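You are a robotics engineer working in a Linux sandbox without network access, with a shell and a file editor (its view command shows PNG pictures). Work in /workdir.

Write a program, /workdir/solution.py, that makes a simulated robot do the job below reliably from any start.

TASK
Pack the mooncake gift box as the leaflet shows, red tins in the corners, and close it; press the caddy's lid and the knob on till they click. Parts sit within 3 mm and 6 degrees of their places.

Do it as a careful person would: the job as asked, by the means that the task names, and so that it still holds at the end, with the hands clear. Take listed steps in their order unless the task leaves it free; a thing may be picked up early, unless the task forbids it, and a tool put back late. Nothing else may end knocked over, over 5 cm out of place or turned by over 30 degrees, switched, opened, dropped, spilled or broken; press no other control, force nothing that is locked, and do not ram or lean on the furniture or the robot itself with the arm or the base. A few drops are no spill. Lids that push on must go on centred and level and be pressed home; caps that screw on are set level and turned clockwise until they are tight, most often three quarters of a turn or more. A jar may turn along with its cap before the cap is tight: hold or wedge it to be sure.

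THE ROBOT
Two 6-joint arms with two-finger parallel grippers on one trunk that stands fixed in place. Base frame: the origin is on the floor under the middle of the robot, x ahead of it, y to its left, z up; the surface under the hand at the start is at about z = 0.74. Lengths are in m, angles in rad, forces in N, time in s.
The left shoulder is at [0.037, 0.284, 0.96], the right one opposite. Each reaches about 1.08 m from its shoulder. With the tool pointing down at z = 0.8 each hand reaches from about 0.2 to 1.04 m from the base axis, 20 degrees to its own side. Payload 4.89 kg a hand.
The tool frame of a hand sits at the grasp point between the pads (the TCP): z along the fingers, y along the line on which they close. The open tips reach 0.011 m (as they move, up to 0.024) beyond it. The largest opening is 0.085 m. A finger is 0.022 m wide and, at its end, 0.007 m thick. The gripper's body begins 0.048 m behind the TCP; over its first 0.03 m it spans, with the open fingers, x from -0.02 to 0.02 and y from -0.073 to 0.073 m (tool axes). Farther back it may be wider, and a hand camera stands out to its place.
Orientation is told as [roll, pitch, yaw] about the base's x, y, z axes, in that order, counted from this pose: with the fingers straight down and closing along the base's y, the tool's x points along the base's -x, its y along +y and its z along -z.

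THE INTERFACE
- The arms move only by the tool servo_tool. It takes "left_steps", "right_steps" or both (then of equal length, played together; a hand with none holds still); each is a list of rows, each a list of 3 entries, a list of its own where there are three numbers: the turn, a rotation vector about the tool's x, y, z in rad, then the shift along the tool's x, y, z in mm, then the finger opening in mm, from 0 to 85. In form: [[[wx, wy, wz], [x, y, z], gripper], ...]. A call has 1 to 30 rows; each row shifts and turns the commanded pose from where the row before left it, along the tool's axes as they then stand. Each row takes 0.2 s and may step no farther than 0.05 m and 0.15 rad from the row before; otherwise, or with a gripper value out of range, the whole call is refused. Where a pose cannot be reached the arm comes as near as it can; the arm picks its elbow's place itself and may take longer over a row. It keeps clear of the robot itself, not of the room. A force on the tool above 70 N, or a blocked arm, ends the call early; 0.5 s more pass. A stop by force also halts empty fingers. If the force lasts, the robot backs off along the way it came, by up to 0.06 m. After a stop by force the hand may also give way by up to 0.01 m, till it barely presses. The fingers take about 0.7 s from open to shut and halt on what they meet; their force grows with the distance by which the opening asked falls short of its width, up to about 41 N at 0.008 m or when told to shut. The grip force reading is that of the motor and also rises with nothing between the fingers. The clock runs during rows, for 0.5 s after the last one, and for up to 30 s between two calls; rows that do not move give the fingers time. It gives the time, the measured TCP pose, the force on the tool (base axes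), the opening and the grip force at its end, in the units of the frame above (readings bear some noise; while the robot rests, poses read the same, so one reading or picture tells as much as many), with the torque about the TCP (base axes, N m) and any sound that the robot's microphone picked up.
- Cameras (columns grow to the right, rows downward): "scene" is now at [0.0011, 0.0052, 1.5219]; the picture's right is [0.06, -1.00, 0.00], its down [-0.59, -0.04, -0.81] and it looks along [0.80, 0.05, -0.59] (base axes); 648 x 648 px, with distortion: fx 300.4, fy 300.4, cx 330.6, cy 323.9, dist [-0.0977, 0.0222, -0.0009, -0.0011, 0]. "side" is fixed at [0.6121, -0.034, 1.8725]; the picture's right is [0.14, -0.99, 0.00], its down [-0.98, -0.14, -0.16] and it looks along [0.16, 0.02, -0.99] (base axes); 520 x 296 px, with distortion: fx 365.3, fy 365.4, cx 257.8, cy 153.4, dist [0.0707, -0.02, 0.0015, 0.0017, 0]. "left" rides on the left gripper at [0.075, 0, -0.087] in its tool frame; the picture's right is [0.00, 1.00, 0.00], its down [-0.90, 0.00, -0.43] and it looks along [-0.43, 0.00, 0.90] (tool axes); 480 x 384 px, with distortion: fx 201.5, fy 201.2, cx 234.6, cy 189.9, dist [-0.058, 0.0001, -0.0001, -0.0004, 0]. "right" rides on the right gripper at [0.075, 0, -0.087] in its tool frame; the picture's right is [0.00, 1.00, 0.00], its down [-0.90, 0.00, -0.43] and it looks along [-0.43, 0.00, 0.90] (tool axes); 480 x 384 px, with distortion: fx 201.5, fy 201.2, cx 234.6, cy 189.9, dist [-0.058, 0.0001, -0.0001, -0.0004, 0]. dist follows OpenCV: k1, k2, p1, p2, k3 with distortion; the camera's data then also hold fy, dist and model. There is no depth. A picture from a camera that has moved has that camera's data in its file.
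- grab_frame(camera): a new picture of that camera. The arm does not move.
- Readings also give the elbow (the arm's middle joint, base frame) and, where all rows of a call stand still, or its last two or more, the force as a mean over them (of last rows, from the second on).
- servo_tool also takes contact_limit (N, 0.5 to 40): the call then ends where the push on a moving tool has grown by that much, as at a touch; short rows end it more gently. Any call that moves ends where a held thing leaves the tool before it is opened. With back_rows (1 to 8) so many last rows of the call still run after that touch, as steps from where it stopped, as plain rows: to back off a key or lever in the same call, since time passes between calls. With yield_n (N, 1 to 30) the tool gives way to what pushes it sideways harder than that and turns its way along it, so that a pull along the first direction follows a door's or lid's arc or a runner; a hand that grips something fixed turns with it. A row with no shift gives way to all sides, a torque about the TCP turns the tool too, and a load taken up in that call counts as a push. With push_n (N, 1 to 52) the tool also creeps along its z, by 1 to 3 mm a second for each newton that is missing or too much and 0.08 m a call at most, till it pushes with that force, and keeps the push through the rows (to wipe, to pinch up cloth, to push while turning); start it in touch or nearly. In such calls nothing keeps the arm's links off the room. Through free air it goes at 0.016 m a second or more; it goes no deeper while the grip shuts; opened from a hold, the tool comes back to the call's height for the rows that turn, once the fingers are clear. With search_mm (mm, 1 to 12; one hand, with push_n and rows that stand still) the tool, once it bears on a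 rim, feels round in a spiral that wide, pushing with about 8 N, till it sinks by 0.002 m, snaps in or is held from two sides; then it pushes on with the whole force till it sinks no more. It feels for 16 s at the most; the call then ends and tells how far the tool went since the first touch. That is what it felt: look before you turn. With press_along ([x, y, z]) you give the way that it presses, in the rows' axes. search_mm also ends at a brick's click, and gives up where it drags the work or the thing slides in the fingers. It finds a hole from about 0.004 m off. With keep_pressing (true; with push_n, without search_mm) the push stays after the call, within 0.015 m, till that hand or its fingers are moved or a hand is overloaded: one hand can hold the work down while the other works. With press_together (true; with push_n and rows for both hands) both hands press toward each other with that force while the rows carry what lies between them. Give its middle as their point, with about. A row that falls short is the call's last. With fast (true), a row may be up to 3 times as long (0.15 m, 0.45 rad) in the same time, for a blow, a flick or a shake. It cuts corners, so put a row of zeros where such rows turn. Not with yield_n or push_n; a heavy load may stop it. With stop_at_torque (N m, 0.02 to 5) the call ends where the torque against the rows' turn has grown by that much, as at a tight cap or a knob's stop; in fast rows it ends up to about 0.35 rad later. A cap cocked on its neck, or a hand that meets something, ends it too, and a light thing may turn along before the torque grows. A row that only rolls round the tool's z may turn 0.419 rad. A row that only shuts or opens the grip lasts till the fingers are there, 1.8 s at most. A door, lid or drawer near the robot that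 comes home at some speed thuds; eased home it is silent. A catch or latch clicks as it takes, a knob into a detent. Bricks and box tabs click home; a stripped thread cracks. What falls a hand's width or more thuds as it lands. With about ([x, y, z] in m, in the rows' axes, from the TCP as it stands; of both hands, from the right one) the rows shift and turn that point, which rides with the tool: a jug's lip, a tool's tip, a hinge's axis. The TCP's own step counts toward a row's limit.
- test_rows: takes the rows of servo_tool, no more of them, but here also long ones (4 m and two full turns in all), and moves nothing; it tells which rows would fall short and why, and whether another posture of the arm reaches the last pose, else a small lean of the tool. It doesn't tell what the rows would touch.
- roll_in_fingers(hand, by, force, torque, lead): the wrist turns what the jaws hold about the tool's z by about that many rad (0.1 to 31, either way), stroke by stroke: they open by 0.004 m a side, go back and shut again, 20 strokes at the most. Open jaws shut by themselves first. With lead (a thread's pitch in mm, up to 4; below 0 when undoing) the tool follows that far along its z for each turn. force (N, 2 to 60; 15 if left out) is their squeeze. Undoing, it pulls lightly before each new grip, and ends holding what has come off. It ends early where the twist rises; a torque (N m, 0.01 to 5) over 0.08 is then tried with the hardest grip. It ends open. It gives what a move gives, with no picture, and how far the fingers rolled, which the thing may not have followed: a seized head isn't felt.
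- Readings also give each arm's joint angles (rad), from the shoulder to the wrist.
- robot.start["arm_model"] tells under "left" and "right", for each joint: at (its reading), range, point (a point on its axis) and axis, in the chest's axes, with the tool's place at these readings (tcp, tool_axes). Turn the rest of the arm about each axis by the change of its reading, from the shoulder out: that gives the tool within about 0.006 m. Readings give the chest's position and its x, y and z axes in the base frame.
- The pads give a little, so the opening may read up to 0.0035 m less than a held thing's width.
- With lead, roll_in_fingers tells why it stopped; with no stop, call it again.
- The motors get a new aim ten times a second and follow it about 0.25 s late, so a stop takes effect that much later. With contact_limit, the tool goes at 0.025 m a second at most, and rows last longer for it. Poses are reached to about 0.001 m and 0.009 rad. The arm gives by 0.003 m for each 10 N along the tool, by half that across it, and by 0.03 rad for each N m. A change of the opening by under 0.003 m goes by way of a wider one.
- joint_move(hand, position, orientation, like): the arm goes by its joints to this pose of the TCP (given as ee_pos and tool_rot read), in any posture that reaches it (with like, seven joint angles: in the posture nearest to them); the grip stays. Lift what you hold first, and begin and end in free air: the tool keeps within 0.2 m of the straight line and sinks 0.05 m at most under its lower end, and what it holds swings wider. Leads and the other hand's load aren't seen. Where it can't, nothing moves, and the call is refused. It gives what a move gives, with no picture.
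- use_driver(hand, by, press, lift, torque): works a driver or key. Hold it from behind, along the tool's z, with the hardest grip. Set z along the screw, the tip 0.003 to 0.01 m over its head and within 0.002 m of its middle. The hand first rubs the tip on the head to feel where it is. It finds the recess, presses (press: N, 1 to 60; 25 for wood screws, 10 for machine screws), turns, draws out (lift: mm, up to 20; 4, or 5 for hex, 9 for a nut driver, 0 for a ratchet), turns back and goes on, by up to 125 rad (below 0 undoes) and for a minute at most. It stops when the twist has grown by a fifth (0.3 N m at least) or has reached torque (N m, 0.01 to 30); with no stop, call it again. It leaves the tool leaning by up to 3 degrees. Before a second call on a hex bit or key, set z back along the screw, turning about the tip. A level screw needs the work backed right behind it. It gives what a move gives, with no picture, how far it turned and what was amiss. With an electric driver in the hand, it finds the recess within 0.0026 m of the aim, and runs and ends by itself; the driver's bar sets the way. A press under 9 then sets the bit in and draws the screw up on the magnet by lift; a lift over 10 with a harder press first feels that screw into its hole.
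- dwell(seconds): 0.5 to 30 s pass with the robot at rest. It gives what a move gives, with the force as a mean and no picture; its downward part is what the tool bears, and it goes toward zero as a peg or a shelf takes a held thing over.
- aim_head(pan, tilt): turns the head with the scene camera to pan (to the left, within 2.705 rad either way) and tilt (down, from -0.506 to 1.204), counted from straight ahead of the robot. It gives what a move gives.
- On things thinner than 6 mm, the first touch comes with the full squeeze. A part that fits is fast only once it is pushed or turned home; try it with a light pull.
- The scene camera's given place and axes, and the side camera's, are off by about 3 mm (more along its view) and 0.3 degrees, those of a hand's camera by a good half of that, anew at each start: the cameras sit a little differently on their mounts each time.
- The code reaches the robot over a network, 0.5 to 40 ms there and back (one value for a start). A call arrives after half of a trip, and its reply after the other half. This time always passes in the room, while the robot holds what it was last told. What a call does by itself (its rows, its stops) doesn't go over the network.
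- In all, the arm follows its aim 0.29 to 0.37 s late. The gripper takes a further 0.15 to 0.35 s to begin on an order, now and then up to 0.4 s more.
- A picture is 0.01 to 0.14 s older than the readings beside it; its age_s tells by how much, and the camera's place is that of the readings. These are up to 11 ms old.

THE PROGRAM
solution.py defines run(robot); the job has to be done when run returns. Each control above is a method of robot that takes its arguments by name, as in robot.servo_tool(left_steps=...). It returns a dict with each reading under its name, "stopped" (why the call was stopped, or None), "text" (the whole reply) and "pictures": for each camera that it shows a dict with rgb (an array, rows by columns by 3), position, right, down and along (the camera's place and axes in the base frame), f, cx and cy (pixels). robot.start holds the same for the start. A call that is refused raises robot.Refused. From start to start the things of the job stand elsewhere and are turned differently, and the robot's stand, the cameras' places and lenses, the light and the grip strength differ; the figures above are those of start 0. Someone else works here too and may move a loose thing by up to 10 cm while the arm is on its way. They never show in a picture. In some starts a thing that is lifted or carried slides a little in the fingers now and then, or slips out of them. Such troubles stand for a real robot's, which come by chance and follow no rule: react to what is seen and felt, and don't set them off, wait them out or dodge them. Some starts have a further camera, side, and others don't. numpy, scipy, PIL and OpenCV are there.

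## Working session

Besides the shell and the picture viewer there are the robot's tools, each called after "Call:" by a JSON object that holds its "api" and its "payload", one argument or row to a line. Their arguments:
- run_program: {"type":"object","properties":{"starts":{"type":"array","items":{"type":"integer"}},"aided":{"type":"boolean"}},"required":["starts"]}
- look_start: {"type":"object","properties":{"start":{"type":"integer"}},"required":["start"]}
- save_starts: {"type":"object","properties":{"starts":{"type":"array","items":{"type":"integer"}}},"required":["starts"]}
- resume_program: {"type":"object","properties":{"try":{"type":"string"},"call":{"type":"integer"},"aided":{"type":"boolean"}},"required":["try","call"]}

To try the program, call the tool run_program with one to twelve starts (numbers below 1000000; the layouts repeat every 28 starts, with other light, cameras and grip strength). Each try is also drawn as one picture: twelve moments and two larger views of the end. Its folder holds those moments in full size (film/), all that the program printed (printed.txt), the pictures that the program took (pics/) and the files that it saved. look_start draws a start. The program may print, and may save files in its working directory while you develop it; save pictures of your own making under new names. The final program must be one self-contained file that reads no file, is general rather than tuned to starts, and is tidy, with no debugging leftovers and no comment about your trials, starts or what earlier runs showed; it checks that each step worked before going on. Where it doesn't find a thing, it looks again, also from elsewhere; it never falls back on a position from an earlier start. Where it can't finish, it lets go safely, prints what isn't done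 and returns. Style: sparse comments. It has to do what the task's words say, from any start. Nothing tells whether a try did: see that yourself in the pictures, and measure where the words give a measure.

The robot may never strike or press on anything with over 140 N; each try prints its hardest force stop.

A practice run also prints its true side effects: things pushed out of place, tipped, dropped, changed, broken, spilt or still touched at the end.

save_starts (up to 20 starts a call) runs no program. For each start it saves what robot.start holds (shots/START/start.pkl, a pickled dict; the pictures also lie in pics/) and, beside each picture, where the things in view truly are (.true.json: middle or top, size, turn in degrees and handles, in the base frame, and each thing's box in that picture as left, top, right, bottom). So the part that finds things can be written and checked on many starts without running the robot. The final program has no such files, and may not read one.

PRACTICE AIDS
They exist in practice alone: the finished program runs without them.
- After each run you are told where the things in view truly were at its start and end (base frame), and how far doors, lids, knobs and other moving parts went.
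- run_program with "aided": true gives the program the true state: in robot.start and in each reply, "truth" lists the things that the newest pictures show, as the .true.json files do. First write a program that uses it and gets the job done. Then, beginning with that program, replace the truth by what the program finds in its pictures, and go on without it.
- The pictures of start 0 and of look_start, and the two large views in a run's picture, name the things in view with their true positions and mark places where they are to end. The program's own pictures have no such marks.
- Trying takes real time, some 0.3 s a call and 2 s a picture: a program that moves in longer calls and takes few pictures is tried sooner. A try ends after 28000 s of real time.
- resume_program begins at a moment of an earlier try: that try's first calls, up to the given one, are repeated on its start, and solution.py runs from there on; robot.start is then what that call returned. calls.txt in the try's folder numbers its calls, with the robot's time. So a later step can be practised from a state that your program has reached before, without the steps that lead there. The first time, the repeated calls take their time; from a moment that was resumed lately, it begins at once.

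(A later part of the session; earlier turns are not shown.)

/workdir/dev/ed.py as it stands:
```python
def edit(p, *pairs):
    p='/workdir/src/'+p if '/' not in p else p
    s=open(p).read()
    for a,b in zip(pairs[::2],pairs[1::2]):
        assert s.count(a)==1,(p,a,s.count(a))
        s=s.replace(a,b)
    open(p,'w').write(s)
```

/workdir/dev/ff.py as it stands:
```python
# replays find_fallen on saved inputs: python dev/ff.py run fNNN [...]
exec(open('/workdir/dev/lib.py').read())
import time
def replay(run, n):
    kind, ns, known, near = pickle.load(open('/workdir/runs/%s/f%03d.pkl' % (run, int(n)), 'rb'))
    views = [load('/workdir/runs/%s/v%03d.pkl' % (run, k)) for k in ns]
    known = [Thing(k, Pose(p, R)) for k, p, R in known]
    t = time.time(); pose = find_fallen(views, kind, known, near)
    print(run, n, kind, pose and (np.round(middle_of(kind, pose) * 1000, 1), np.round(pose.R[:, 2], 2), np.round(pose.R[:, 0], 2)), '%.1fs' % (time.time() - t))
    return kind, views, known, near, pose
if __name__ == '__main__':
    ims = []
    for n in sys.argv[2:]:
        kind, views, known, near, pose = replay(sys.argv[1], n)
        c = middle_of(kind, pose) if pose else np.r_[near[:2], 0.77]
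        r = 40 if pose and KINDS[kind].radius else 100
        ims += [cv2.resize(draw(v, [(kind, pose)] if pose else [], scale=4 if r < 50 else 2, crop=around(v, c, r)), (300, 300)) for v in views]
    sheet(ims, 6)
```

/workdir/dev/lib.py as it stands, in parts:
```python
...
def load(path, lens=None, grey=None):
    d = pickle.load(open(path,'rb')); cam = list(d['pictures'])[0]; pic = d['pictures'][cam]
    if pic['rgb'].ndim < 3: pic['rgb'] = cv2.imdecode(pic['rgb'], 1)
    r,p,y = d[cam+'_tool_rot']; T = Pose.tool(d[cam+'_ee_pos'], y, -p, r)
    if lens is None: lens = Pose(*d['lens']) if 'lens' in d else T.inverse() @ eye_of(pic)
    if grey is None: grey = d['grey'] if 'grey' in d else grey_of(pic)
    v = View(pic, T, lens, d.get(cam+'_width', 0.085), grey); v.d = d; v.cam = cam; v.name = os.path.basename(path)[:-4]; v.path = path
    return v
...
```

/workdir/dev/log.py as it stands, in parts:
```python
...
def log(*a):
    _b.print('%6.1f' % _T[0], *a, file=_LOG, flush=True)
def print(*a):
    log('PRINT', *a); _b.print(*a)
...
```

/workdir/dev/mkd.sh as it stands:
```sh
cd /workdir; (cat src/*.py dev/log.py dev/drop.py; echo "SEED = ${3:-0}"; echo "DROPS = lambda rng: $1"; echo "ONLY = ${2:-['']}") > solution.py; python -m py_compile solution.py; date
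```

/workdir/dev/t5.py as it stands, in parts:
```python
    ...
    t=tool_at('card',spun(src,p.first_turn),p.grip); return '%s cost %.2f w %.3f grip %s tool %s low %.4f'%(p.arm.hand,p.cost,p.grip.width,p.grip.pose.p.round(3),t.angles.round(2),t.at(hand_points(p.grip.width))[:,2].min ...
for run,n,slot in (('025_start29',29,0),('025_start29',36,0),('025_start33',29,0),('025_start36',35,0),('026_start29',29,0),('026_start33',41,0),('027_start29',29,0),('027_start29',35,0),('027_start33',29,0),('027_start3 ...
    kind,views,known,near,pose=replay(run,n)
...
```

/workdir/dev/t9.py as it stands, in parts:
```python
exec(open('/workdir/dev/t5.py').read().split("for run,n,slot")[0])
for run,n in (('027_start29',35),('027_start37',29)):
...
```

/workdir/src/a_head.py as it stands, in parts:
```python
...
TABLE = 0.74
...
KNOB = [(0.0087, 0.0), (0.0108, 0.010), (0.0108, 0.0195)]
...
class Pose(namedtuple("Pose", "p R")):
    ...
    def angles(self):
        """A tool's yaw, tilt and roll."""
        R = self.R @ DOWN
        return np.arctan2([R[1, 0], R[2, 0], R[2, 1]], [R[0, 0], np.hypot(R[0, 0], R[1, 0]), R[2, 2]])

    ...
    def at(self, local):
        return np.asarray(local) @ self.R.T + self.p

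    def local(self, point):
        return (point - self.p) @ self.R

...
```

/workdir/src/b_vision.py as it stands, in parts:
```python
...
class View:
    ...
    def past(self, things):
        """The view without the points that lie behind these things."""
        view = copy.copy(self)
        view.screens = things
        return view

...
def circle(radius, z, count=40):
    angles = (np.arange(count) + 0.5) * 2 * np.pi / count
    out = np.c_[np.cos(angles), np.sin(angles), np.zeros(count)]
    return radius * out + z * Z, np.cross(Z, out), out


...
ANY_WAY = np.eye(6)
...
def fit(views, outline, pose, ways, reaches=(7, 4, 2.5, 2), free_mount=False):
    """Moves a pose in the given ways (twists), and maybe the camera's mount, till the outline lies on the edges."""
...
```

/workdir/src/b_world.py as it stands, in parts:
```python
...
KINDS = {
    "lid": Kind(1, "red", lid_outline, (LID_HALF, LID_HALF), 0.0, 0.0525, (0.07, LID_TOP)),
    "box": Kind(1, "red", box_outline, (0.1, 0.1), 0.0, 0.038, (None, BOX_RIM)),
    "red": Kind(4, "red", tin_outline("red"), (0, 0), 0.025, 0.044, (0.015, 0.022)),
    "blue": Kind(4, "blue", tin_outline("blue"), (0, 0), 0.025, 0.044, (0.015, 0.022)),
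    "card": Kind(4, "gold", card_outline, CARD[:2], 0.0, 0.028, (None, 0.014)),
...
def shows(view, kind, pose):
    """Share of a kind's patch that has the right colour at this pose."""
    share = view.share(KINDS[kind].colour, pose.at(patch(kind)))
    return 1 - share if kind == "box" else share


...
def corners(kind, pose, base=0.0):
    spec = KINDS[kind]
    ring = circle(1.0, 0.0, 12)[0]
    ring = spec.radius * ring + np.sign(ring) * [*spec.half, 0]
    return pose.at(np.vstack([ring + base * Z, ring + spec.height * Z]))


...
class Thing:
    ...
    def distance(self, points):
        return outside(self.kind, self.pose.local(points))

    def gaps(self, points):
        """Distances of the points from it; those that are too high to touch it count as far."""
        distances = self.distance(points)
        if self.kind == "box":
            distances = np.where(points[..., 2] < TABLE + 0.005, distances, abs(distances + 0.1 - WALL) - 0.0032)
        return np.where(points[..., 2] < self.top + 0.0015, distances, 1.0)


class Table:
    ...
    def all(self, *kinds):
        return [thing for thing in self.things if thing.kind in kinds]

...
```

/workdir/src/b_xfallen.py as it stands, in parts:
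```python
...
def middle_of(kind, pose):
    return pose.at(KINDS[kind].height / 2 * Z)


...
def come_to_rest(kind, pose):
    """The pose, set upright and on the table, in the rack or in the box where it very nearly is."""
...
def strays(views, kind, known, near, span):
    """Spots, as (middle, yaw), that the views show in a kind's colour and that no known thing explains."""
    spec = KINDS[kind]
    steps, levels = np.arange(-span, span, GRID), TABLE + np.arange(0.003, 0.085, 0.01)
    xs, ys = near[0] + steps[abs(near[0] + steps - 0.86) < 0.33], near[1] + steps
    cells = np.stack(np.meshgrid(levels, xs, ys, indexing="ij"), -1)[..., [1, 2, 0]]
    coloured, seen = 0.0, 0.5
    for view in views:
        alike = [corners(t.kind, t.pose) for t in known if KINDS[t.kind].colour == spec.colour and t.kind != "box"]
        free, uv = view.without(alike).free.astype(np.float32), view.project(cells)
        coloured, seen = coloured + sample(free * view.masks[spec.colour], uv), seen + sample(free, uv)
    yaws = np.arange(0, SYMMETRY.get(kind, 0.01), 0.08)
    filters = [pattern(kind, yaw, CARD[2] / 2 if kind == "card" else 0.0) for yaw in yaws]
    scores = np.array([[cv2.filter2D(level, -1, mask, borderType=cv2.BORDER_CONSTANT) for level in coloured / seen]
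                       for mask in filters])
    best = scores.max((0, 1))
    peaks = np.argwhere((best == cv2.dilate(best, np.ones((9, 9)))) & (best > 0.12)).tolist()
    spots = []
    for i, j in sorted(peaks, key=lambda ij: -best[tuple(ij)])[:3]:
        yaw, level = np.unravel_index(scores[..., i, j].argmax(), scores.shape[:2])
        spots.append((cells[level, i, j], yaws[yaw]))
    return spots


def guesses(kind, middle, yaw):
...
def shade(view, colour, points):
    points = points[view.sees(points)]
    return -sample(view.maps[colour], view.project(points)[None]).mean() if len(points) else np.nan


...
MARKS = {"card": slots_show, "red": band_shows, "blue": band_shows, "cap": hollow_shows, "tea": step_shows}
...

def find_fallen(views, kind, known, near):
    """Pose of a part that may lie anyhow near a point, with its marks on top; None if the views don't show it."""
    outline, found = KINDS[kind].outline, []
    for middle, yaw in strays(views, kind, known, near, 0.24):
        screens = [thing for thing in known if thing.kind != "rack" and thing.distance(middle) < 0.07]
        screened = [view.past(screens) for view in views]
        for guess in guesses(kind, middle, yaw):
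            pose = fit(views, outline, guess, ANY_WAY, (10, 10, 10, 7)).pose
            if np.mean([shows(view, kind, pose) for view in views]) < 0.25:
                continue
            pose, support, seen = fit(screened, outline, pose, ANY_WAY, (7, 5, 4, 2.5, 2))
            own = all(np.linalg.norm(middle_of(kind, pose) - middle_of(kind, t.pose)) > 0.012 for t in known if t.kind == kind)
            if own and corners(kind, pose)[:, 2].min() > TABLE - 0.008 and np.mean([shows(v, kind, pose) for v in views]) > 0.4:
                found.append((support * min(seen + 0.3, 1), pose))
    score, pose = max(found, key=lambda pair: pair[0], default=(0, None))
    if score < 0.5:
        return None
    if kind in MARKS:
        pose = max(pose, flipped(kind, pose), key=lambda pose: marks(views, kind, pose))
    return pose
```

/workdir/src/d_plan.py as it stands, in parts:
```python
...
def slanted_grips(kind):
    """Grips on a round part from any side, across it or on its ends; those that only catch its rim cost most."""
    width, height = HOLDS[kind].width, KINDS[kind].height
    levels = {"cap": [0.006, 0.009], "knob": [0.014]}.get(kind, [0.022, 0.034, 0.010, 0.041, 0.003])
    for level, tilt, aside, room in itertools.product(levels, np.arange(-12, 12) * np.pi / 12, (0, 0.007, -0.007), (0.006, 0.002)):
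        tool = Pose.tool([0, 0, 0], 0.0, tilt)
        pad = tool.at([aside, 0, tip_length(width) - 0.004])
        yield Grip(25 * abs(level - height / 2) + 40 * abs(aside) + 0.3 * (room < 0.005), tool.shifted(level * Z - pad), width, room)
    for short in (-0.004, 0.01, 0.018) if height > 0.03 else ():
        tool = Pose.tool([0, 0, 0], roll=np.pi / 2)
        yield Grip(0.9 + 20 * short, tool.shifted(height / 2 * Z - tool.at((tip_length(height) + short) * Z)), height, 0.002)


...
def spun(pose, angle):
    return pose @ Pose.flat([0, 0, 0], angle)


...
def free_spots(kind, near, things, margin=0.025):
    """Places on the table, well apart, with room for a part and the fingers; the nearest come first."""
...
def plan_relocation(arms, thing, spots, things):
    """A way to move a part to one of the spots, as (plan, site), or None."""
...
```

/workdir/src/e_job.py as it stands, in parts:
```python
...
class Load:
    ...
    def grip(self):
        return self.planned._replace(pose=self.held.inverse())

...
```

View /workdir/pics/m.png

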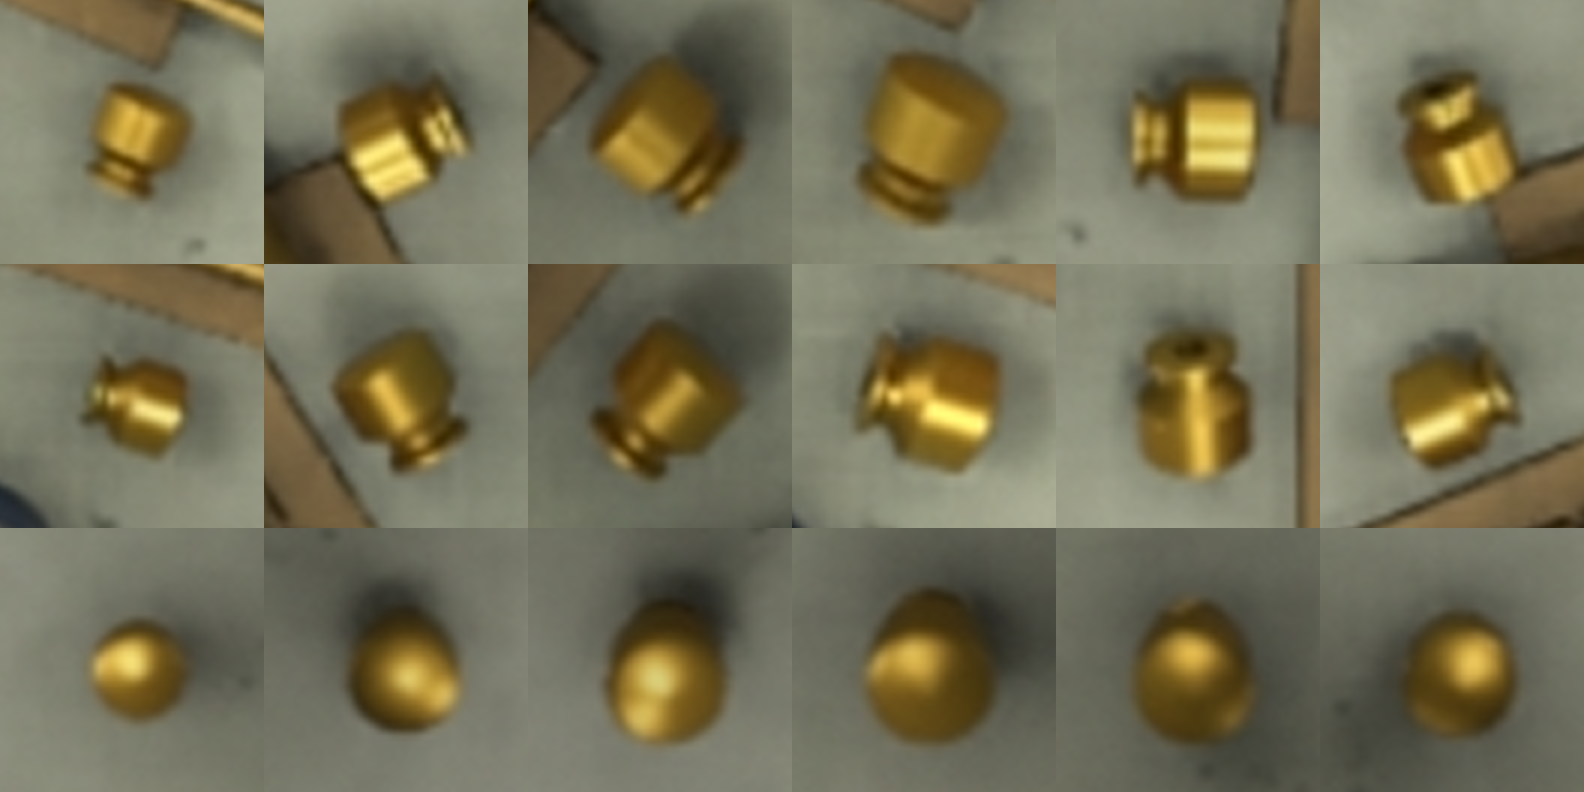

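```bash
cd /workdir; cat > dev/k2.py <<'E'
exec(open('/workdir/dev/lib.py').read())
def cands(views, kind, known, near):
    outline, found = KINDS[kind].outline, []
    for middle, yaw in strays(views, kind, known, near, 0.24):
        screens = [thing for thing in known if thing.kind != "rack" and thing.distance(middle) < 0.07]
        screened = [view.past(screens) for view in views]
        for guess in guesses(kind, middle, yaw):
            pose = fit(views, outline, guess, ANY_WAY, (10, 10, 10, 7)).pose
            if np.mean([shows(view, kind, pose) for view in views]) < 0.25:
                continue
            pose, support, seen = fit(screened, outline, pose, ANY_WAY, (7, 5, 4, 2.5, 2))
            found.append((support * min(seen + 0.3, 1), pose))
    return sorted(found, key=lambda p: -p[0])
def hole(view, kind, pose):
    eye = pose.local(view.eye.p)
    hole, ring = (shade(view, "dark", pose.at(circle(radius, KNOB[-1][1] * (eye[2] > 0), 12)[0])) for radius in (0.001, 0.0055))
    return eye[2] / np.linalg.norm(eye) , np.log(max(hole, 0.01) / max(ring, 0.01))
for run,n in (('030_start40',50),('030_start40',57),('030_start28',46),('024_start34',57),('024_start34',65),('030_start31',51),('030_start31',71),('030_start31',77)):
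    kind, ns, known, near = pickle.load(open('/workdir/runs/%s/f%03d.pkl' % (run, int(n)), 'rb'))
    views = [load('/workdir/runs/%s/v%03d.pkl' % (run, k)) for k in ns]
    known = [Thing(k, Pose(p, R)) for k, p, R in known]
    print(run,n); last=[]
    for s,p in cands(views,kind,known,near):
        if any(np.linalg.norm(p.p-q.p)<0.003 for q in last) or len(last)>2: continue
        last.append(p)
        print('  %.2f'%s, (middle_of(kind,p)*1000).round(1), p.R[:,2].round(2), 'low %.1f'%((corners(kind,p)[:,2].min()-TABLE)*1000), np.round([hole(v,kind,p) for v in views],2).T.tolist())
E
python dev/k2.py
```

```text
030_start40 50
  0.97 [663.5 457.1 754.7] [ 0.02 -0.   -1.  ] low 4.0 [[-0.96, -0.93, -0.9, -0.88, -0.89, -0.92], [-0.1, 0.19, -0.06, -0.18, -0.24, -0.3]]
  0.96 [663.6 457.  750.6] [-0.01 -0.    1.  ] low -0.0 [[0.97, 0.94, 0.91, 0.9, 0.91, 0.94], [0.18, 0.44, 0.28, 0.03, -0.15, 0.1]]
  0.67 [663.6 457.9 752.2] [-0.89  0.46 -0.02] low 1.3 [[0.25, -0.08, 0.35, 0.42, -0.05, -0.32], [-0.0, -0.15, -0.01, 0.0, 0.06, -0.11]]
030_start40 57
  0.96 [673.3 409.8 751.2] [ 0.02  0.   -1.  ] low 0.5 [[-0.94, -0.87, -0.81, -0.85, -0.96, -0.96], [-0.67, -2.14, -2.29, -2.06, -0.5, -0.57]]
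  0.93 [673.5 409.4 746.2] [-0.04  0.06  1.  ] low -5.0 [[0.96, 0.91, 0.87, 0.9, 0.96, 0.96], [0.01, -0.03, 0.49, 0.22, -0.3, -0.31]]
  0.66 [673.3 408.9 749. ] [-0.38 -0.93 -0.  ] low -1.6 [[0.02, -0.43, -0.39, 0.06, 0.3, -0.03], [-0.14, -0.08, -0.12, 0.13, 0.17, -0.11]]
030_start28 46
  0.98 [670.5 366.4 750.4] [-0.01 -0.02  1.  ] low -0.4 [[0.96, 0.94, 0.91, 0.9, 0.92, 0.95], [0.24, 0.47, 0.25, 0.03, -0.06, 0.21]]
  0.96 [670.5 366.4 754.7] [ 0.04  0.   -1.  ] low 3.7 [[-0.97, -0.92, -0.9, -0.89, -0.9, -0.92], [0.02, 0.16, 0.03, -0.11, -0.18, -0.21]]
  0.58 [670.2 366.1 752. ] [-0.8  -0.59 -0.04] low 1.0 [[0.21, -0.34, -0.13, 0.35, 0.38, -0.03], [-0.12, -0.1, -0.04, -0.25, -0.04, 0.05]]
024_start34 57
  0.90 [ 814.7 -100.   751.1] [-1.   -0.01 -0.01] low 0.3 [[0.23, -0.17, 0.25, 0.39, -0.03, -0.34], [-0.02, 0.1, -0.01, -0.0, 0.14, -0.76]]
  0.75 [814.8 -99.7 749.9] [-0.87 -0.12  0.48] low -4.6 [[0.67, 0.27, 0.62, 0.79, 0.45, 0.17], [-0.08, 0.24, -0.0, -0.19, 0.12, 0.11]]
  0.74 [ 813.3 -100.5  746.7] [-0.33  0.05  0.94] low -6.8 [[0.98, 0.84, 0.96, 0.98, 0.83, 0.76], [0.33, 0.28, 0.25, 0.24, 0.12, 0.33]]
024_start34 65
  0.97 [ 820.1 -158.8  750.3] [ 0.02  1.   -0.05] low -0.8 [[-0.14, 0.24, 0.27, -0.2, -0.46, -0.18], [0.26, 0.0, -0.02, -0.06, -0.52, -0.11]]
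  0.81 [ 820.6 -157.4  745.7] [-0.09  0.3   0.95] low -7.7 [[0.9, 0.97, 0.99, 0.84, 0.74, 0.82], [0.6, 0.55, 0.61, 0.61, 0.46, 0.39]]
  0.81 [ 820.1 -159.3  751.2] [-0.03 -1.    0.09] low -0.3 [[0.25, -0.12, -0.14, 0.32, 0.56, 0.3], [0.52, 0.01, -0.02, 0.6, -0.08, 0.44]]
030_start31 51
  0.56 [874.1 422.2 786.1] [0.3  0.26 0.92] low 32.3 [[0.32, 0.43, 0.35, 0.12, 0.09, 0.23], [-0.29, nan, nan, -0.41, -0.25, -0.2]]
  0.53 [905.4 484.7 792.6] [ 0.77 -0.02 -0.64] low 37.5 [[-0.82, -0.61, -0.81, -0.77, -0.62, -0.53], [0.02, nan, nan, 0.01, nan, 0.0]]
  0.50 [791.8 398.6 848.6] [-0.65 -0.55  0.53] low 93.7 [[0.99, 0.78, 0.98, 0.99, 0.93, 0.82], [-0.3, nan, nan, -0.04, nan, nan]]
030_start31 71
  0.63 [879.3 416.3 788.3] [-0.82  0.5  -0.27] low 34.9 [[0.22, -0.02, 0.41, 0.45, -0.0, -0.34], [0.04, -0.53, 0.23, -0.05, -0.35, -0.74]]
  0.50 [1058.9  533.6  828. ] [ 0.04 -0.38 -0.93] low 74.2 [[-0.42, -0.57, -0.42, -0.23, -0.16, -0.31], [nan, nan, nan, nan, nan, nan]]
  0.45 [868.2 419.7 800.7] [ 0.32  0.28 -0.9 ] low 46.5 [[-0.92, -0.61, -0.62, -0.83, -1.0, -0.86], [0.11, -0.02, -0.02, -0.17, 0.33, -0.28]]
030_start31 77
  0.85 [1187.5  545.6  750.3] [0.53 0.   0.85] low -4.5 [[0.11, 0.23, 0.03, -0.07, 0.03, 0.2], [nan, nan, nan, 0.0, nan, nan]]
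  0.80 [1189.8  539.9  749.5] [0.47 0.09 0.88] low -4.9 [[0.15, 0.27, 0.09, -0.03, 0.04, 0.22], [nan, nan, nan, -0.05, nan, nan]]
  0.80 [1107.9  516.3  813.6] [-0.42 -0.18 -0.89] low 59.2 [[-0.11, -0.26, -0.03, 0.12, 0.06, -0.15], [nan, nan, nan, -0.0, nan, nan]]
```

```bash
cd /workdir; python - <<'E'
exec(open('/workdir/dev/ed.py').read())
edit('b_xfallen.py', '''            own = all(np.linalg.norm(middle_of(kind, pose) - middle_of(kind, t.pose)) > 0.012 for t in known if t.kind == kind)
            if own and corners(kind, pose)[:, 2].min() > TABLE - 0.008 and np.mean([shows(v, kind, pose) for v in views]) > 0.4:
                found.append((support * min(seen + 0.3, 1), pose))
    score, pose = max(found, key=lambda pair: pair[0], default=(0, None))
    if score < 0.5:
        return None
    if kind in MARKS:
''', '''            score, gap = support * min(seen + 0.3, 1), corners(kind, pose)[:, 2].min() - TABLE
            if score >= 0.5 and gap > -0.008 and vacant(kind, pose, known) and colour_share(views, kind, pose) > 0.4:
                found.append((score - 15 * min(abs(gap), 0.005), pose))
    pose = max(found, key=lambda pair: pair[0], default=(0, None))[1]
    if pose and kind in MARKS:
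''',
'''            if np.mean([shows(view, kind, pose) for view in views]) < 0.25:
''','''            if colour_share(views, kind, pose) < 0.25:
''',
'''def find_fallen(''', '''def colour_share(views, kind, pose):
    return np.mean([shows(view, kind, pose) for view in views])


def vacant(kind, pose, known):
    """Whether a part at this pose would be neither a known one of its kind nor inside the box's lid."""
    middle = middle_of(kind, pose)
    return (all(np.linalg.norm(middle - middle_of(kind, thing.pose)) > 0.012 for thing in known if thing.kind == kind)
            and all(thing.gaps(middle) > 0 for thing in known if thing.kind == "lid"))


def find_fallen(''')
edit('d_plan.py', '"knob": [0.014]}', '"knob": [0.014, 0.011, 0.008]}')
E
cat > dev/k3.py <<'E'
exec(open('/workdir/dev/t5.py').read().split("for run,n,slot")[0])
for run,n in (('030_start40',50),('030_start40',57),('030_start28',46),('024_start34',57),('024_start34',65),('030_start31',51),('030_start31',71)):
    kind,views,known,near,pose=replay(run,n)
    if pose is None: continue
    th=Thing(kind,come_to_rest(kind,pose))
    if th.stands: print(' stands'); continue
    spots=free_spots(kind,th.pose.p,known+[th])[:6]
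    t=time.time(); f=plan_relocation(arms,th,spots,known)
    if f:
        p=f[0]; t0=spun(th.pose,p.first_turn)@p.grip.pose; t1=spun(f[1],p.last_turn)@p.grip.pose
        print(' reloc',p.arm.hand,'%.2f'%p.cost,p.grip.pose.p,t0.angles.round(2),t1.angles.round(2),f[1].p.round(3),f[1].lean,time.time()-t)
    else: print(' NO PLAN')
E
python dev/k3.py
```

```text
030_start40 50 knob (array([663.6, 457.1, 750.6]), array([-0.01, -0.  ,  1.  ]), array([-0.02, -1.  , -0.  ])) 10.4s
 stands
030_start40 57 knob (array([673.3, 409.8, 751.2]), array([ 0.02,  0.  , -1.  ]), array([-1.  , -0.  , -0.02])) 9.7s
 reloc left 1.00 [ 0.0161  0.     -0.0058] [0.1  0.54 0.  ] [ 1.15 -0.99 -0.49] [0.72  0.411 0.751] 1.5707963267948963 5.523610353469849
030_start28 46 knob (array([670.5, 366.4, 750.4]), array([-0.01, -0.02,  1.  ]), array([ 1.  , -0.01,  0.01])) 8.7s
 stands
024_start34 57 knob (array([ 814.7, -100. ,  751.1]), array([-1.  , -0.01, -0.01]), array([ 0.01, -0.  , -1.  ])) 8.4s
 reloc left 0.73 [0.0141 0.     0.0251] [0.01 0.79 0.  ] [-2.36 -0.79  0.  ] [ 0.82 -0.04  0.74] 0.0 2.9228508472442627
024_start34 65 knob (array([ 820.1, -158.8,  750.3]), array([ 0.02,  1.  , -0.05]), array([-0.  , -0.05, -1.  ])) 6.9s
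 reloc right 0.79 [-0.0141  0.      0.0251] [ 1.55 -0.83  0.  ] [0.79 0.79 0.  ] [ 0.88 -0.26  0.74] 0.0 3.43476939201355
030_start31 51 knob None 5.4s
030_start31 71 knob None 8.2s
```

```bash
cd /workdir; cat dev/drop.py; sh dev/mkd.sh "{'knob':[0.01]}" "['knob']"
```

```text
# ======== development harness: opens the fingers on the way, to practise the recovery
_rng = None
_go = Arm.go
_state = {'step': None, 'todo': None}
def _go_drop(arm, *goals, stride=0.04, rest=2):
    w = _P[0]; todo = _state['todo']
    if todo is not None and w.holds(arm) and apart(arm.pose.p, goals[-1].p) > 0.012:
        if todo > 1:
            _state['todo'] = todo - 1.0
        else:
            _state['todo'] = None
            rows = arm.rows(goals, stride) + arm.still(3)
            k = max(0, int(todo * (len(rows) - 3)) - 2)
            rows = rows[:k + 3]
            if todo <= 0.05:
                g = _state['rng']
                _go(arm, arm.pose.moved(np.r_[g.uniform(-0.008, 0.008, 2), 0, g.uniform(-0.06, 0.06, 3)]))
                rows, k = [list(r) for r in arm.still(2)], 0
            for r in range(k, len(rows)): rows[r] = [rows[r][0], rows[r][1], min(85.0, 1000 * arm.width + 9)]
            arm.play(rows); arm.play([[[0.0] * 3, [0.0] * 3, rows[-1][2]]] * 3)
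            log('  DROP', w.load.kind, _mm(w.load.pose.p))
            arm.play(arm.still(5))
            return 'dropped'
    return _go(arm, *goals, stride=stride, rest=rest)
Arm.go = _go_drop
def _arm_drop(s, *a):
    name = next((getattr(x, 'name', x) for x in a if isinstance(x, (str, Place))), 'lid')
    todo = _state['plan'].get(name)
    _state['todo'] = todo.pop(0) if todo else None
for _n in 'insert_divider pack press_on close_box'.split():
    _wrap(Packer, _n, None, _arm_drop)
def run(robot):
    rng = np.random.default_rng(int(abs(robot.start['left_ee_pos'][0]) * 1e4) + SEED)
    _state['plan'] = DROPS(rng); _state['rng'] = rng
    _state['plan'] = {k: np.round(np.atleast_1d(v), 2).tolist() for k, v in _state['plan'].items()}
    log('PLAN', _state['plan'])
    p = Packer(robot)
    p.done |= {n for n in [x.name for x in PLACES] + ["caddy's lid", "knob", "last check", "box lid"] if not any(n.startswith(k) for k in ONLY)}
    _skipped = set(p.done); _c = Worker.contents
    Worker.contents = lambda s: [Thing(pl.kind, s.one("box").pose @ pl.seat) for pl in PLACES if pl.name in s.done - _skipped and s.table.all("box")]
    if 'last check' in _skipped: Packer.check_all = lambda s: None
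    p.work()
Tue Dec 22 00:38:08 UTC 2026
```

Call:
{"api": "run_program", "payload": {
  "starts": [56,57,58,59,60,61]
}}

```text
start 56: the program ran to its end; ended at 219 s after 97 calls; force stops 0; side effects: none; picture: runs/031_start56/film.png
truly, at the start (base frame, m): 
truly, at the end (base frame, m): 
Setback: the knob slipped out of the fingers.
The box is packed and closed.

start 57: the program ran to its end; ended at 764 s after 323 calls; force stops 0; side effects: mc knob on the floor; picture: runs/031_start57/film.png
truly, at the start (base frame, m): 
truly, at the end (base frame, m): 
Setback: the knob slipped out of the fingers.
Setback: the knob slipped out of the fingers.
Setback: can't get hold of the knob.
Setback: can't get hold of the knob.
Setback: can't get hold of the knob.
Setback: can't get hold of the knob.
Setback: can't get hold of the knob.
Not done: knob.

start 58: the program ran to its end; ended at 201 s after 91 calls; force stops 0; side effects: none; picture: runs/031_start58/film.png
truly, at the start (base frame, m): 
truly, at the end (base frame, m): 
Setback: the knob slipped out of the fingers.
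The box is packed and closed.

start 59: the program ran to its end; ended at 318 s after 140 calls; force stops 0; side effects: none; picture: runs/031_start59/film.png
truly, at the start (base frame, m): mooncake box base middle [0.88, 0.181, 0.758], turned 180.0 degrees; slotted card divider middle [0.653, -0.148, 0.759], turned -91.0 degrees; slotted card divider middle [0.689, -0.148, 0.759], turned -91.0 degrees; slotted card divider middle [0.725, -0.149, 0.759], turned -91.0 degrees; slotted card divider middle [0.761, -0.149, 0.759], turned -91.0 degrees; lotus mooncake tin middle [0.917, -0.029, 0.762], turned -127.0 degrees; lotus mooncake tin middle [0.87, -0.362, 0.762], turned 47.0 degrees; lotus mooncake tin middle [0.857, -0.119, 0.762], turned -22.0 degrees; lotus mooncake tin middle [0.94, -0.145, 0.762], turned 12.0 degrees; bean mooncake tin middle [0.676, 0.052, 0.762], turned -29.0 degrees; bean mooncake tin middle [0.771, -0.299, 0.762], turned -132.0 degrees; bean mooncake tin middle [0.997, -0.241, 0.762], turned 114.0 degrees; bean mooncake tin middle [0.975, -0.335, 0.762], turned -139.0 degrees; tea caddy middle [0.814, -0.009, 0.76], turned -108.0 degrees; mooncake box lid middle [0.886, 0.485, 0.771], turned 150.0 degrees; tea caddy lid middle [0.694, 0.287, 0.746], turned -65.0 degrees
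truly, at the end (base frame, m): mooncake box base middle [0.88, 0.181, 0.758], turned 180.0 degrees; slotted card divider middle [0.653, -0.148, 0.759], turned -91.0 degrees; slotted card divider middle [0.689, -0.148, 0.759], turned -91.0 degrees; slotted card divider middle [0.725, -0.149, 0.759], turned -91.0 degrees; slotted card divider middle [0.761, -0.149, 0.759], turned -91.0 degrees; lotus mooncake tin middle [0.917, -0.029, 0.762], turned -127.0 degrees; lotus mooncake tin middle [0.87, -0.362, 0.762], turned 47.0 degrees; lotus mooncake tin middle [0.857, -0.119, 0.762], turned -22.0 degrees; lotus mooncake tin middle [0.94, -0.145, 0.762], turned 12.0 degrees; bean mooncake tin middle [0.676, 0.052, 0.762], turned -29.0 degrees; bean mooncake tin middle [0.771, -0.299, 0.762], turned -132.0 degrees; bean mooncake tin middle [0.997, -0.241, 0.762], turned 114.0 degrees; bean mooncake tin middle [0.975, -0.335, 0.762], turned -139.0 degrees; tea caddy middle [0.814, -0.009, 0.76], turned -108.0 degrees; mooncake box lid middle [0.886, 0.485, 0.771], turned 150.0 degrees; tea caddy lid middle [0.694, 0.287, 0.746], turned -65.0 degrees
Setback: the knob slipped out of the fingers.
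The box is packed and closed.

start 60: the program ran to its end; ended at 201 s after 91 calls; force stops 0; side effects: none; picture: runs/031_start60/film.png
truly, at the start (base frame, m): 
truly, at the end (base frame, m): 
Setback: the knob slipped out of the fingers.
The box is packed and closed.

start 61: the program ran to its end; ended at 213 s after 95 calls; force stops 0; side effects: none; picture: runs/031_start61/film.png
truly, at the start (base frame, m): 
truly, at the end (base frame, m): 
Setback: the knob slipped out of the fingers.
The box is packed and closed.
```

```bash
cd /workdir; grep -v "^.*feel" runs/031_start57/log.txt | cut -c1-220 | head -50; for s in 56 58 59 60 61; do echo == $s; grep -E "DROP|FALLEN|DO |pick" runs/031_start$s/log.txt | cut -c1-200; done
```

```text
   0.0 PLAN {'knob': [0.01]}
  26.8 survey to v008 [('lid', 0.87, 0.33), ('box', 0.83, 0.05), ('red', 0.96, -0.12), ('red', 0.98, 0.01), ('red', 0.8, -0.32), ('red', 0.93, -0.28), ('blue', 0.89, -0.21), ('blue', 1.03, -0.24), ('blue', 0.98, -0.38), 
  26.8 STEP calibrate []
  76.4 STEP calibrate []
 104.2 STEP press_on ['knob', 'lid']
 104.2  pick knob left tilt 0.0 cost 0.01 grip [0.0, 0.0, 32.0] 22.0
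 113.8    see v021 knob [640.3, 188.9] d [3.1, 1.5] dyaw 0.0 
 125.3    grip 14.0 -> 22.0 23.7
 126.8 PRINT Setback: the knob slipped out of the fingers.
 148.1   FALLEN v027 knob near [639.2, 188.8, 813.3] ('at', [618.0, 123.9, 750.5], 'axis', [-0.78, 0.63, -0.04])
 148.1   DO relocate
 148.1  pick knob left tilt -0.8 cost 0.34 grip [14.1, 0.0, 25.1] 22.0
 171.4    see v028 knob [626.2, 117.3] d [0.0, 0.0] dyaw 0.0 
 180.7    grip 14.0 -> 21.7 22.9
 183.7    inhand v029 knob d [0.7, 0.0, -0.0] rot [-0.0, 0.0, 0.0] sup 0.65 seen 0.48 w 21.7
 186.6   !! left None ['heard: thud'] at [599.6, 127.3, 837.2] w 0.0303
 187.9   !! left None ['heard: thud, thud, thud'] at [599.7, 127.3, 837.2] w 0.0303
 187.9   DROP knob [619.0, 111.5, 822.5]
 190.1 PRINT Setback: the knob slipped out of the fingers.
 212.9   FALLEN v035 knob near [619.0, 111.5, 822.5] ('at', [875.6, 311.3, 799.6], 'axis', [-0.94, 0.32, 0.15])
 244.2   FALLEN v041 knob near [875.6, 311.3, 799.6] None
 281.4 survey to v049 [('lid', 0.87, 0.33), ('box', 0.83, 0.05), ('red', 0.96, -0.12), ('red', 0.98, 0.01), ('red', 0.8, -0.32), ('red', 0.93, -0.28), ('blue', 0.89, -0.21), ('blue', 1.03, -0.24), ('blue', 0.98, -0.38), 
 309.6   FALLEN v055 knob near [936.0, 364.0, 793.0] ('at', [1215.1, 472.0, 743.6], 'axis', [-0.9, 0.43, 0.04])
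 341.4   FALLEN v061 knob near [1215.1, 472.0, 743.6] ('at', [1182.9, 497.1, 756.6], 'axis', [-0.92, 0.01, -0.38])
 341.4   DO relocate
 341.4 PRINT Setback: can't get hold of the knob.
 374.3   FALLEN v067 knob near [1192.6, 497.0, 760.6] None
 406.0 survey to v075 [('lid', 0.87, 0.33), ('box', 0.83, 0.05), ('red', 0.96, -0.12), ('red', 0.98, 0.01), ('red', 0.8, -0.32), ('red', 0.93, -0.28), ('blue', 0.89, -0.21), ('blue', 1.03, -0.24), ('blue', 0.98, -0.38), 
 433.8   FALLEN v081 knob near [897.0, 400.0, 793.0] ('at', [1191.8, 497.0, 746.8], 'axis', [0.53, 0.04, 0.85])
 466.1   FALLEN v087 knob near [1191.8, 497.0, 746.8] ('at', [1184.4, 504.5, 755.8], 'axis', [0.9, -0.18, 0.39])
 466.1   DO relocate
 466.1 PRINT Setback: can't get hold of the knob.
 497.6   FALLEN v093 knob near [1174.9, 506.4, 751.8] None
 531.3 survey to v101 [('lid', 0.87, 0.33), ('box', 0.83, 0.05), ('red', 0.96, -0.12), ('red', 0.98, 0.01), ('red', 0.8, -0.32), ('red', 0.93, -0.28), ('blue', 0.89, -0.21), ('blue', 1.03, -0.24), ('blue', 0.98, -0.38), 
 559.3   FALLEN v107 knob near [936.0, 364.0, 793.0] ('at', [1204.5, 474.5, 748.6], 'axis', [-0.62, -0.7, -0.37])
 592.9   FALLEN v113 knob near [1204.5, 474.5, 748.6] ('at', [1186.3, 505.3, 754.1], 'axis', [-0.94, 0.07, -0.34])
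 592.9   DO relocate
 592.9 PRINT Setback: can't get hold of the knob.
 627.2   FALLEN v119 knob near [1196.1, 504.6, 757.7] ('at', [1182.4, 496.7, 756.4], 'axis', [-0.91, 0.03, -0.42])
 627.2   DO relocate
 627.2 PRINT Setback: can't get hold of the knob.
 657.0   FALLEN v125 knob near [1192.0, 496.4, 760.8] None
 690.0 survey to v133 [('lid', 0.87, 0.33), ('box', 0.83, 0.05), ('red', 0.96, -0.12), ('red', 0.98, 0.01), ('red', 0.8, -0.32), ('red', 0.93, -0.28), ('blue', 0.89, -0.21), ('blue', 1.03, -0.24), ('blue', 0.98, -0.38), 
 718.5   FALLEN v139 knob near [936.0, 364.0, 793.0] ('at', [1204.4, 470.4, 749.4], 'axis', [-0.4, -0.72, -0.57])
 749.1   FALLEN v145 knob near [1204.4, 470.4, 749.4] ('at', [1186.3, 503.8, 753.8], 'axis', [-0.93, 0.02, -0.36])
 749.1   DO relocate
 749.1 PRINT Setback: can't get hold of the knob.
 764.2 PRINT Not done: knob.
== 56
 110.8  pick knob left tilt 0.0 cost 0.01 grip [0.0, 0.0, 32.0] 22.0
 138.6   DROP knob [669.0, 360.3, 815.4]
 162.8   FALLEN v028 knob near [669.0, 360.3, 815.4] ('at', [669.1, 360.0, 750.4], 'axis', [-0.01, 0.0, 1.0])
 162.8  pick knob left tilt 0.0 cost 0.00 grip [0.0, 0.0, 32.0] 22.0
== 58
 104.5  pick knob left tilt 0.0 cost 0.01 grip [0.0, 0.0, 32.0] 22.0
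 130.3   DROP knob [700.2, 127.5, 814.5]
 154.6   FALLEN v028 knob near [700.2, 127.5, 814.5] ('at', [700.7, 127.6, 750.7], 'axis', [-0.01, -0.01, 1.0])
 154.6  pick knob left tilt 0.0 cost 0.01 grip [0.0, 0.0, 32.0] 22.0
== 59
 108.9  pick knob left tilt 0.0 cost 0.01 grip [0.0, 0.0, 32.0] 22.0
 134.1   DROP knob [718.8, 217.4, 814.8]
 158.0   FALLEN v028 knob near [718.8, 217.4, 814.8] ('at', [768.7, 216.5, 751.5], 'axis', [0.02, 0.05, -1.0])
 158.0   DO relocate
 158.0  pick knob left tilt -0.8 cost 0.67 grip [14.1, 0.0, -6.1] 22.0
 239.3   FALLEN v036 knob near [740.0, 169.5, 751.0] ('at', [735.6, 181.7, 750.3], 'axis', [-0.05, 1.0, 0.02])
 239.3   DO relocate
 239.3  pick knob left tilt 0.8 cost 0.42 grip [-14.1, 0.0, 25.1] 22.0
 285.7  pick knob left tilt 0.0 cost 0.01 grip [0.0, 0.0, 32.0] 22.0
== 60
 107.1  pick knob left tilt 0.0 cost 0.01 grip [0.0, 0.0, 32.0] 22.0
 132.8   DROP knob [804.7, 368.9, 814.2]
 157.3   FALLEN v028 knob near [804.7, 368.9, 814.2] ('at', [804.3, 368.8, 751.1], 'axis', [-0.0, -0.01, 1.0])
 157.3  pick knob left tilt 0.0 cost 0.01 grip [0.0, 0.0, 32.0] 22.0
== 61
 111.5  pick knob left tilt 0.0 cost 0.02 grip [0.0, 0.0, 32.0] 22.0
 140.4   DROP knob [713.4, 258.8, 815.7]
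 165.0   FALLEN v028 knob near [713.4, 258.8, 815.7] ('at', [713.8, 259.1, 750.6], 'axis', [0.01, -0.02, 1.0])
 165.0  pick knob left tilt 0.0 cost 0.02 grip [0.0, 0.0, 32.0] 22.0
```

```bash
cd /workdir; python - <<'E'
exec(open('/workdir/dev/ed.py').read())
edit('b_xfallen.py', 'abs(near[0] + steps - 0.86) < 0.33', 'abs(near[0] + steps - 0.84) < 0.28')
E
cat dev/mk.sh; sh dev/mk.sh; cat dev/sum.py
```

```text
cd /workdir; cat src/*.py dev/log.py > solution.py; python -m py_compile solution.py; date
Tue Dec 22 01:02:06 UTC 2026
import sys, re, glob, ast
for d in sorted(sum([glob.glob('/workdir/runs/%s*' % a) for a in sys.argv[1:]], [])):
    print('==', d.split('/')[-1]); step = ''; final = []; n = 0; shown = False
    for l in open(d + '/log.txt'):
        l = l.rstrip(); t, r = l[:6].strip(), l[6:].strip(); show = False
        if r.startswith('STEP'): step = r[5:]; n += 1; shown = False; continue
        if r.startswith('pick'): step = step.split(' | ')[0] + ' | ' + r[5:r.index('cost')]; continue
        v = [ast.literal_eval(x) for x in re.findall(r'\[[-0-9., ]+\]', r) if ',' in x]
        if r.startswith('inhand'):
            sup = float(re.search(r'sup (\S+)', r).group(1))
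            show = sup < 0.8 or (' knob ' not in r and (max(map(abs, v[0])) > 1.7 or max(map(abs, v[1])) > 25))
        elif r.startswith('see'): show = 'LOST' in r or max(map(abs, v[1])) > 4
        elif r.startswith('!!'): show = 'as much as was asked' not in r or 'snap' not in r; r = r[:90] + ' .. ' + r[r.rindex('['  , 0, r.rindex(' at ')):] if len(r) > 150 else r
        elif r.startswith('rock'): show = 'False' in r
        elif r.startswith('seated'): show = abs(v[0][2]) > 1.2
        elif r.startswith('lower'): show = max(map(abs, v[0])) > 2.8 or (abs(float(r.split()[2])) > 3.5 and 'knob' not in step)
        elif r.startswith('check'):
            show = 'BAD' in r
            if step.startswith('check_all') and not show: final.append(round((v[0][0] ** 2 + v[0][1] ** 2) ** .5, 1))
        elif r.startswith('survey'): show = n > 0; r = r[:14]
        elif r.split()[0] in ('feel', 'grip', 'order'): pass
        else: show = True
        if show:
            if not shown: print(' #%d' % n, step); shown = True
            print('   ', t, r[:170])
    print('   final', final)
```

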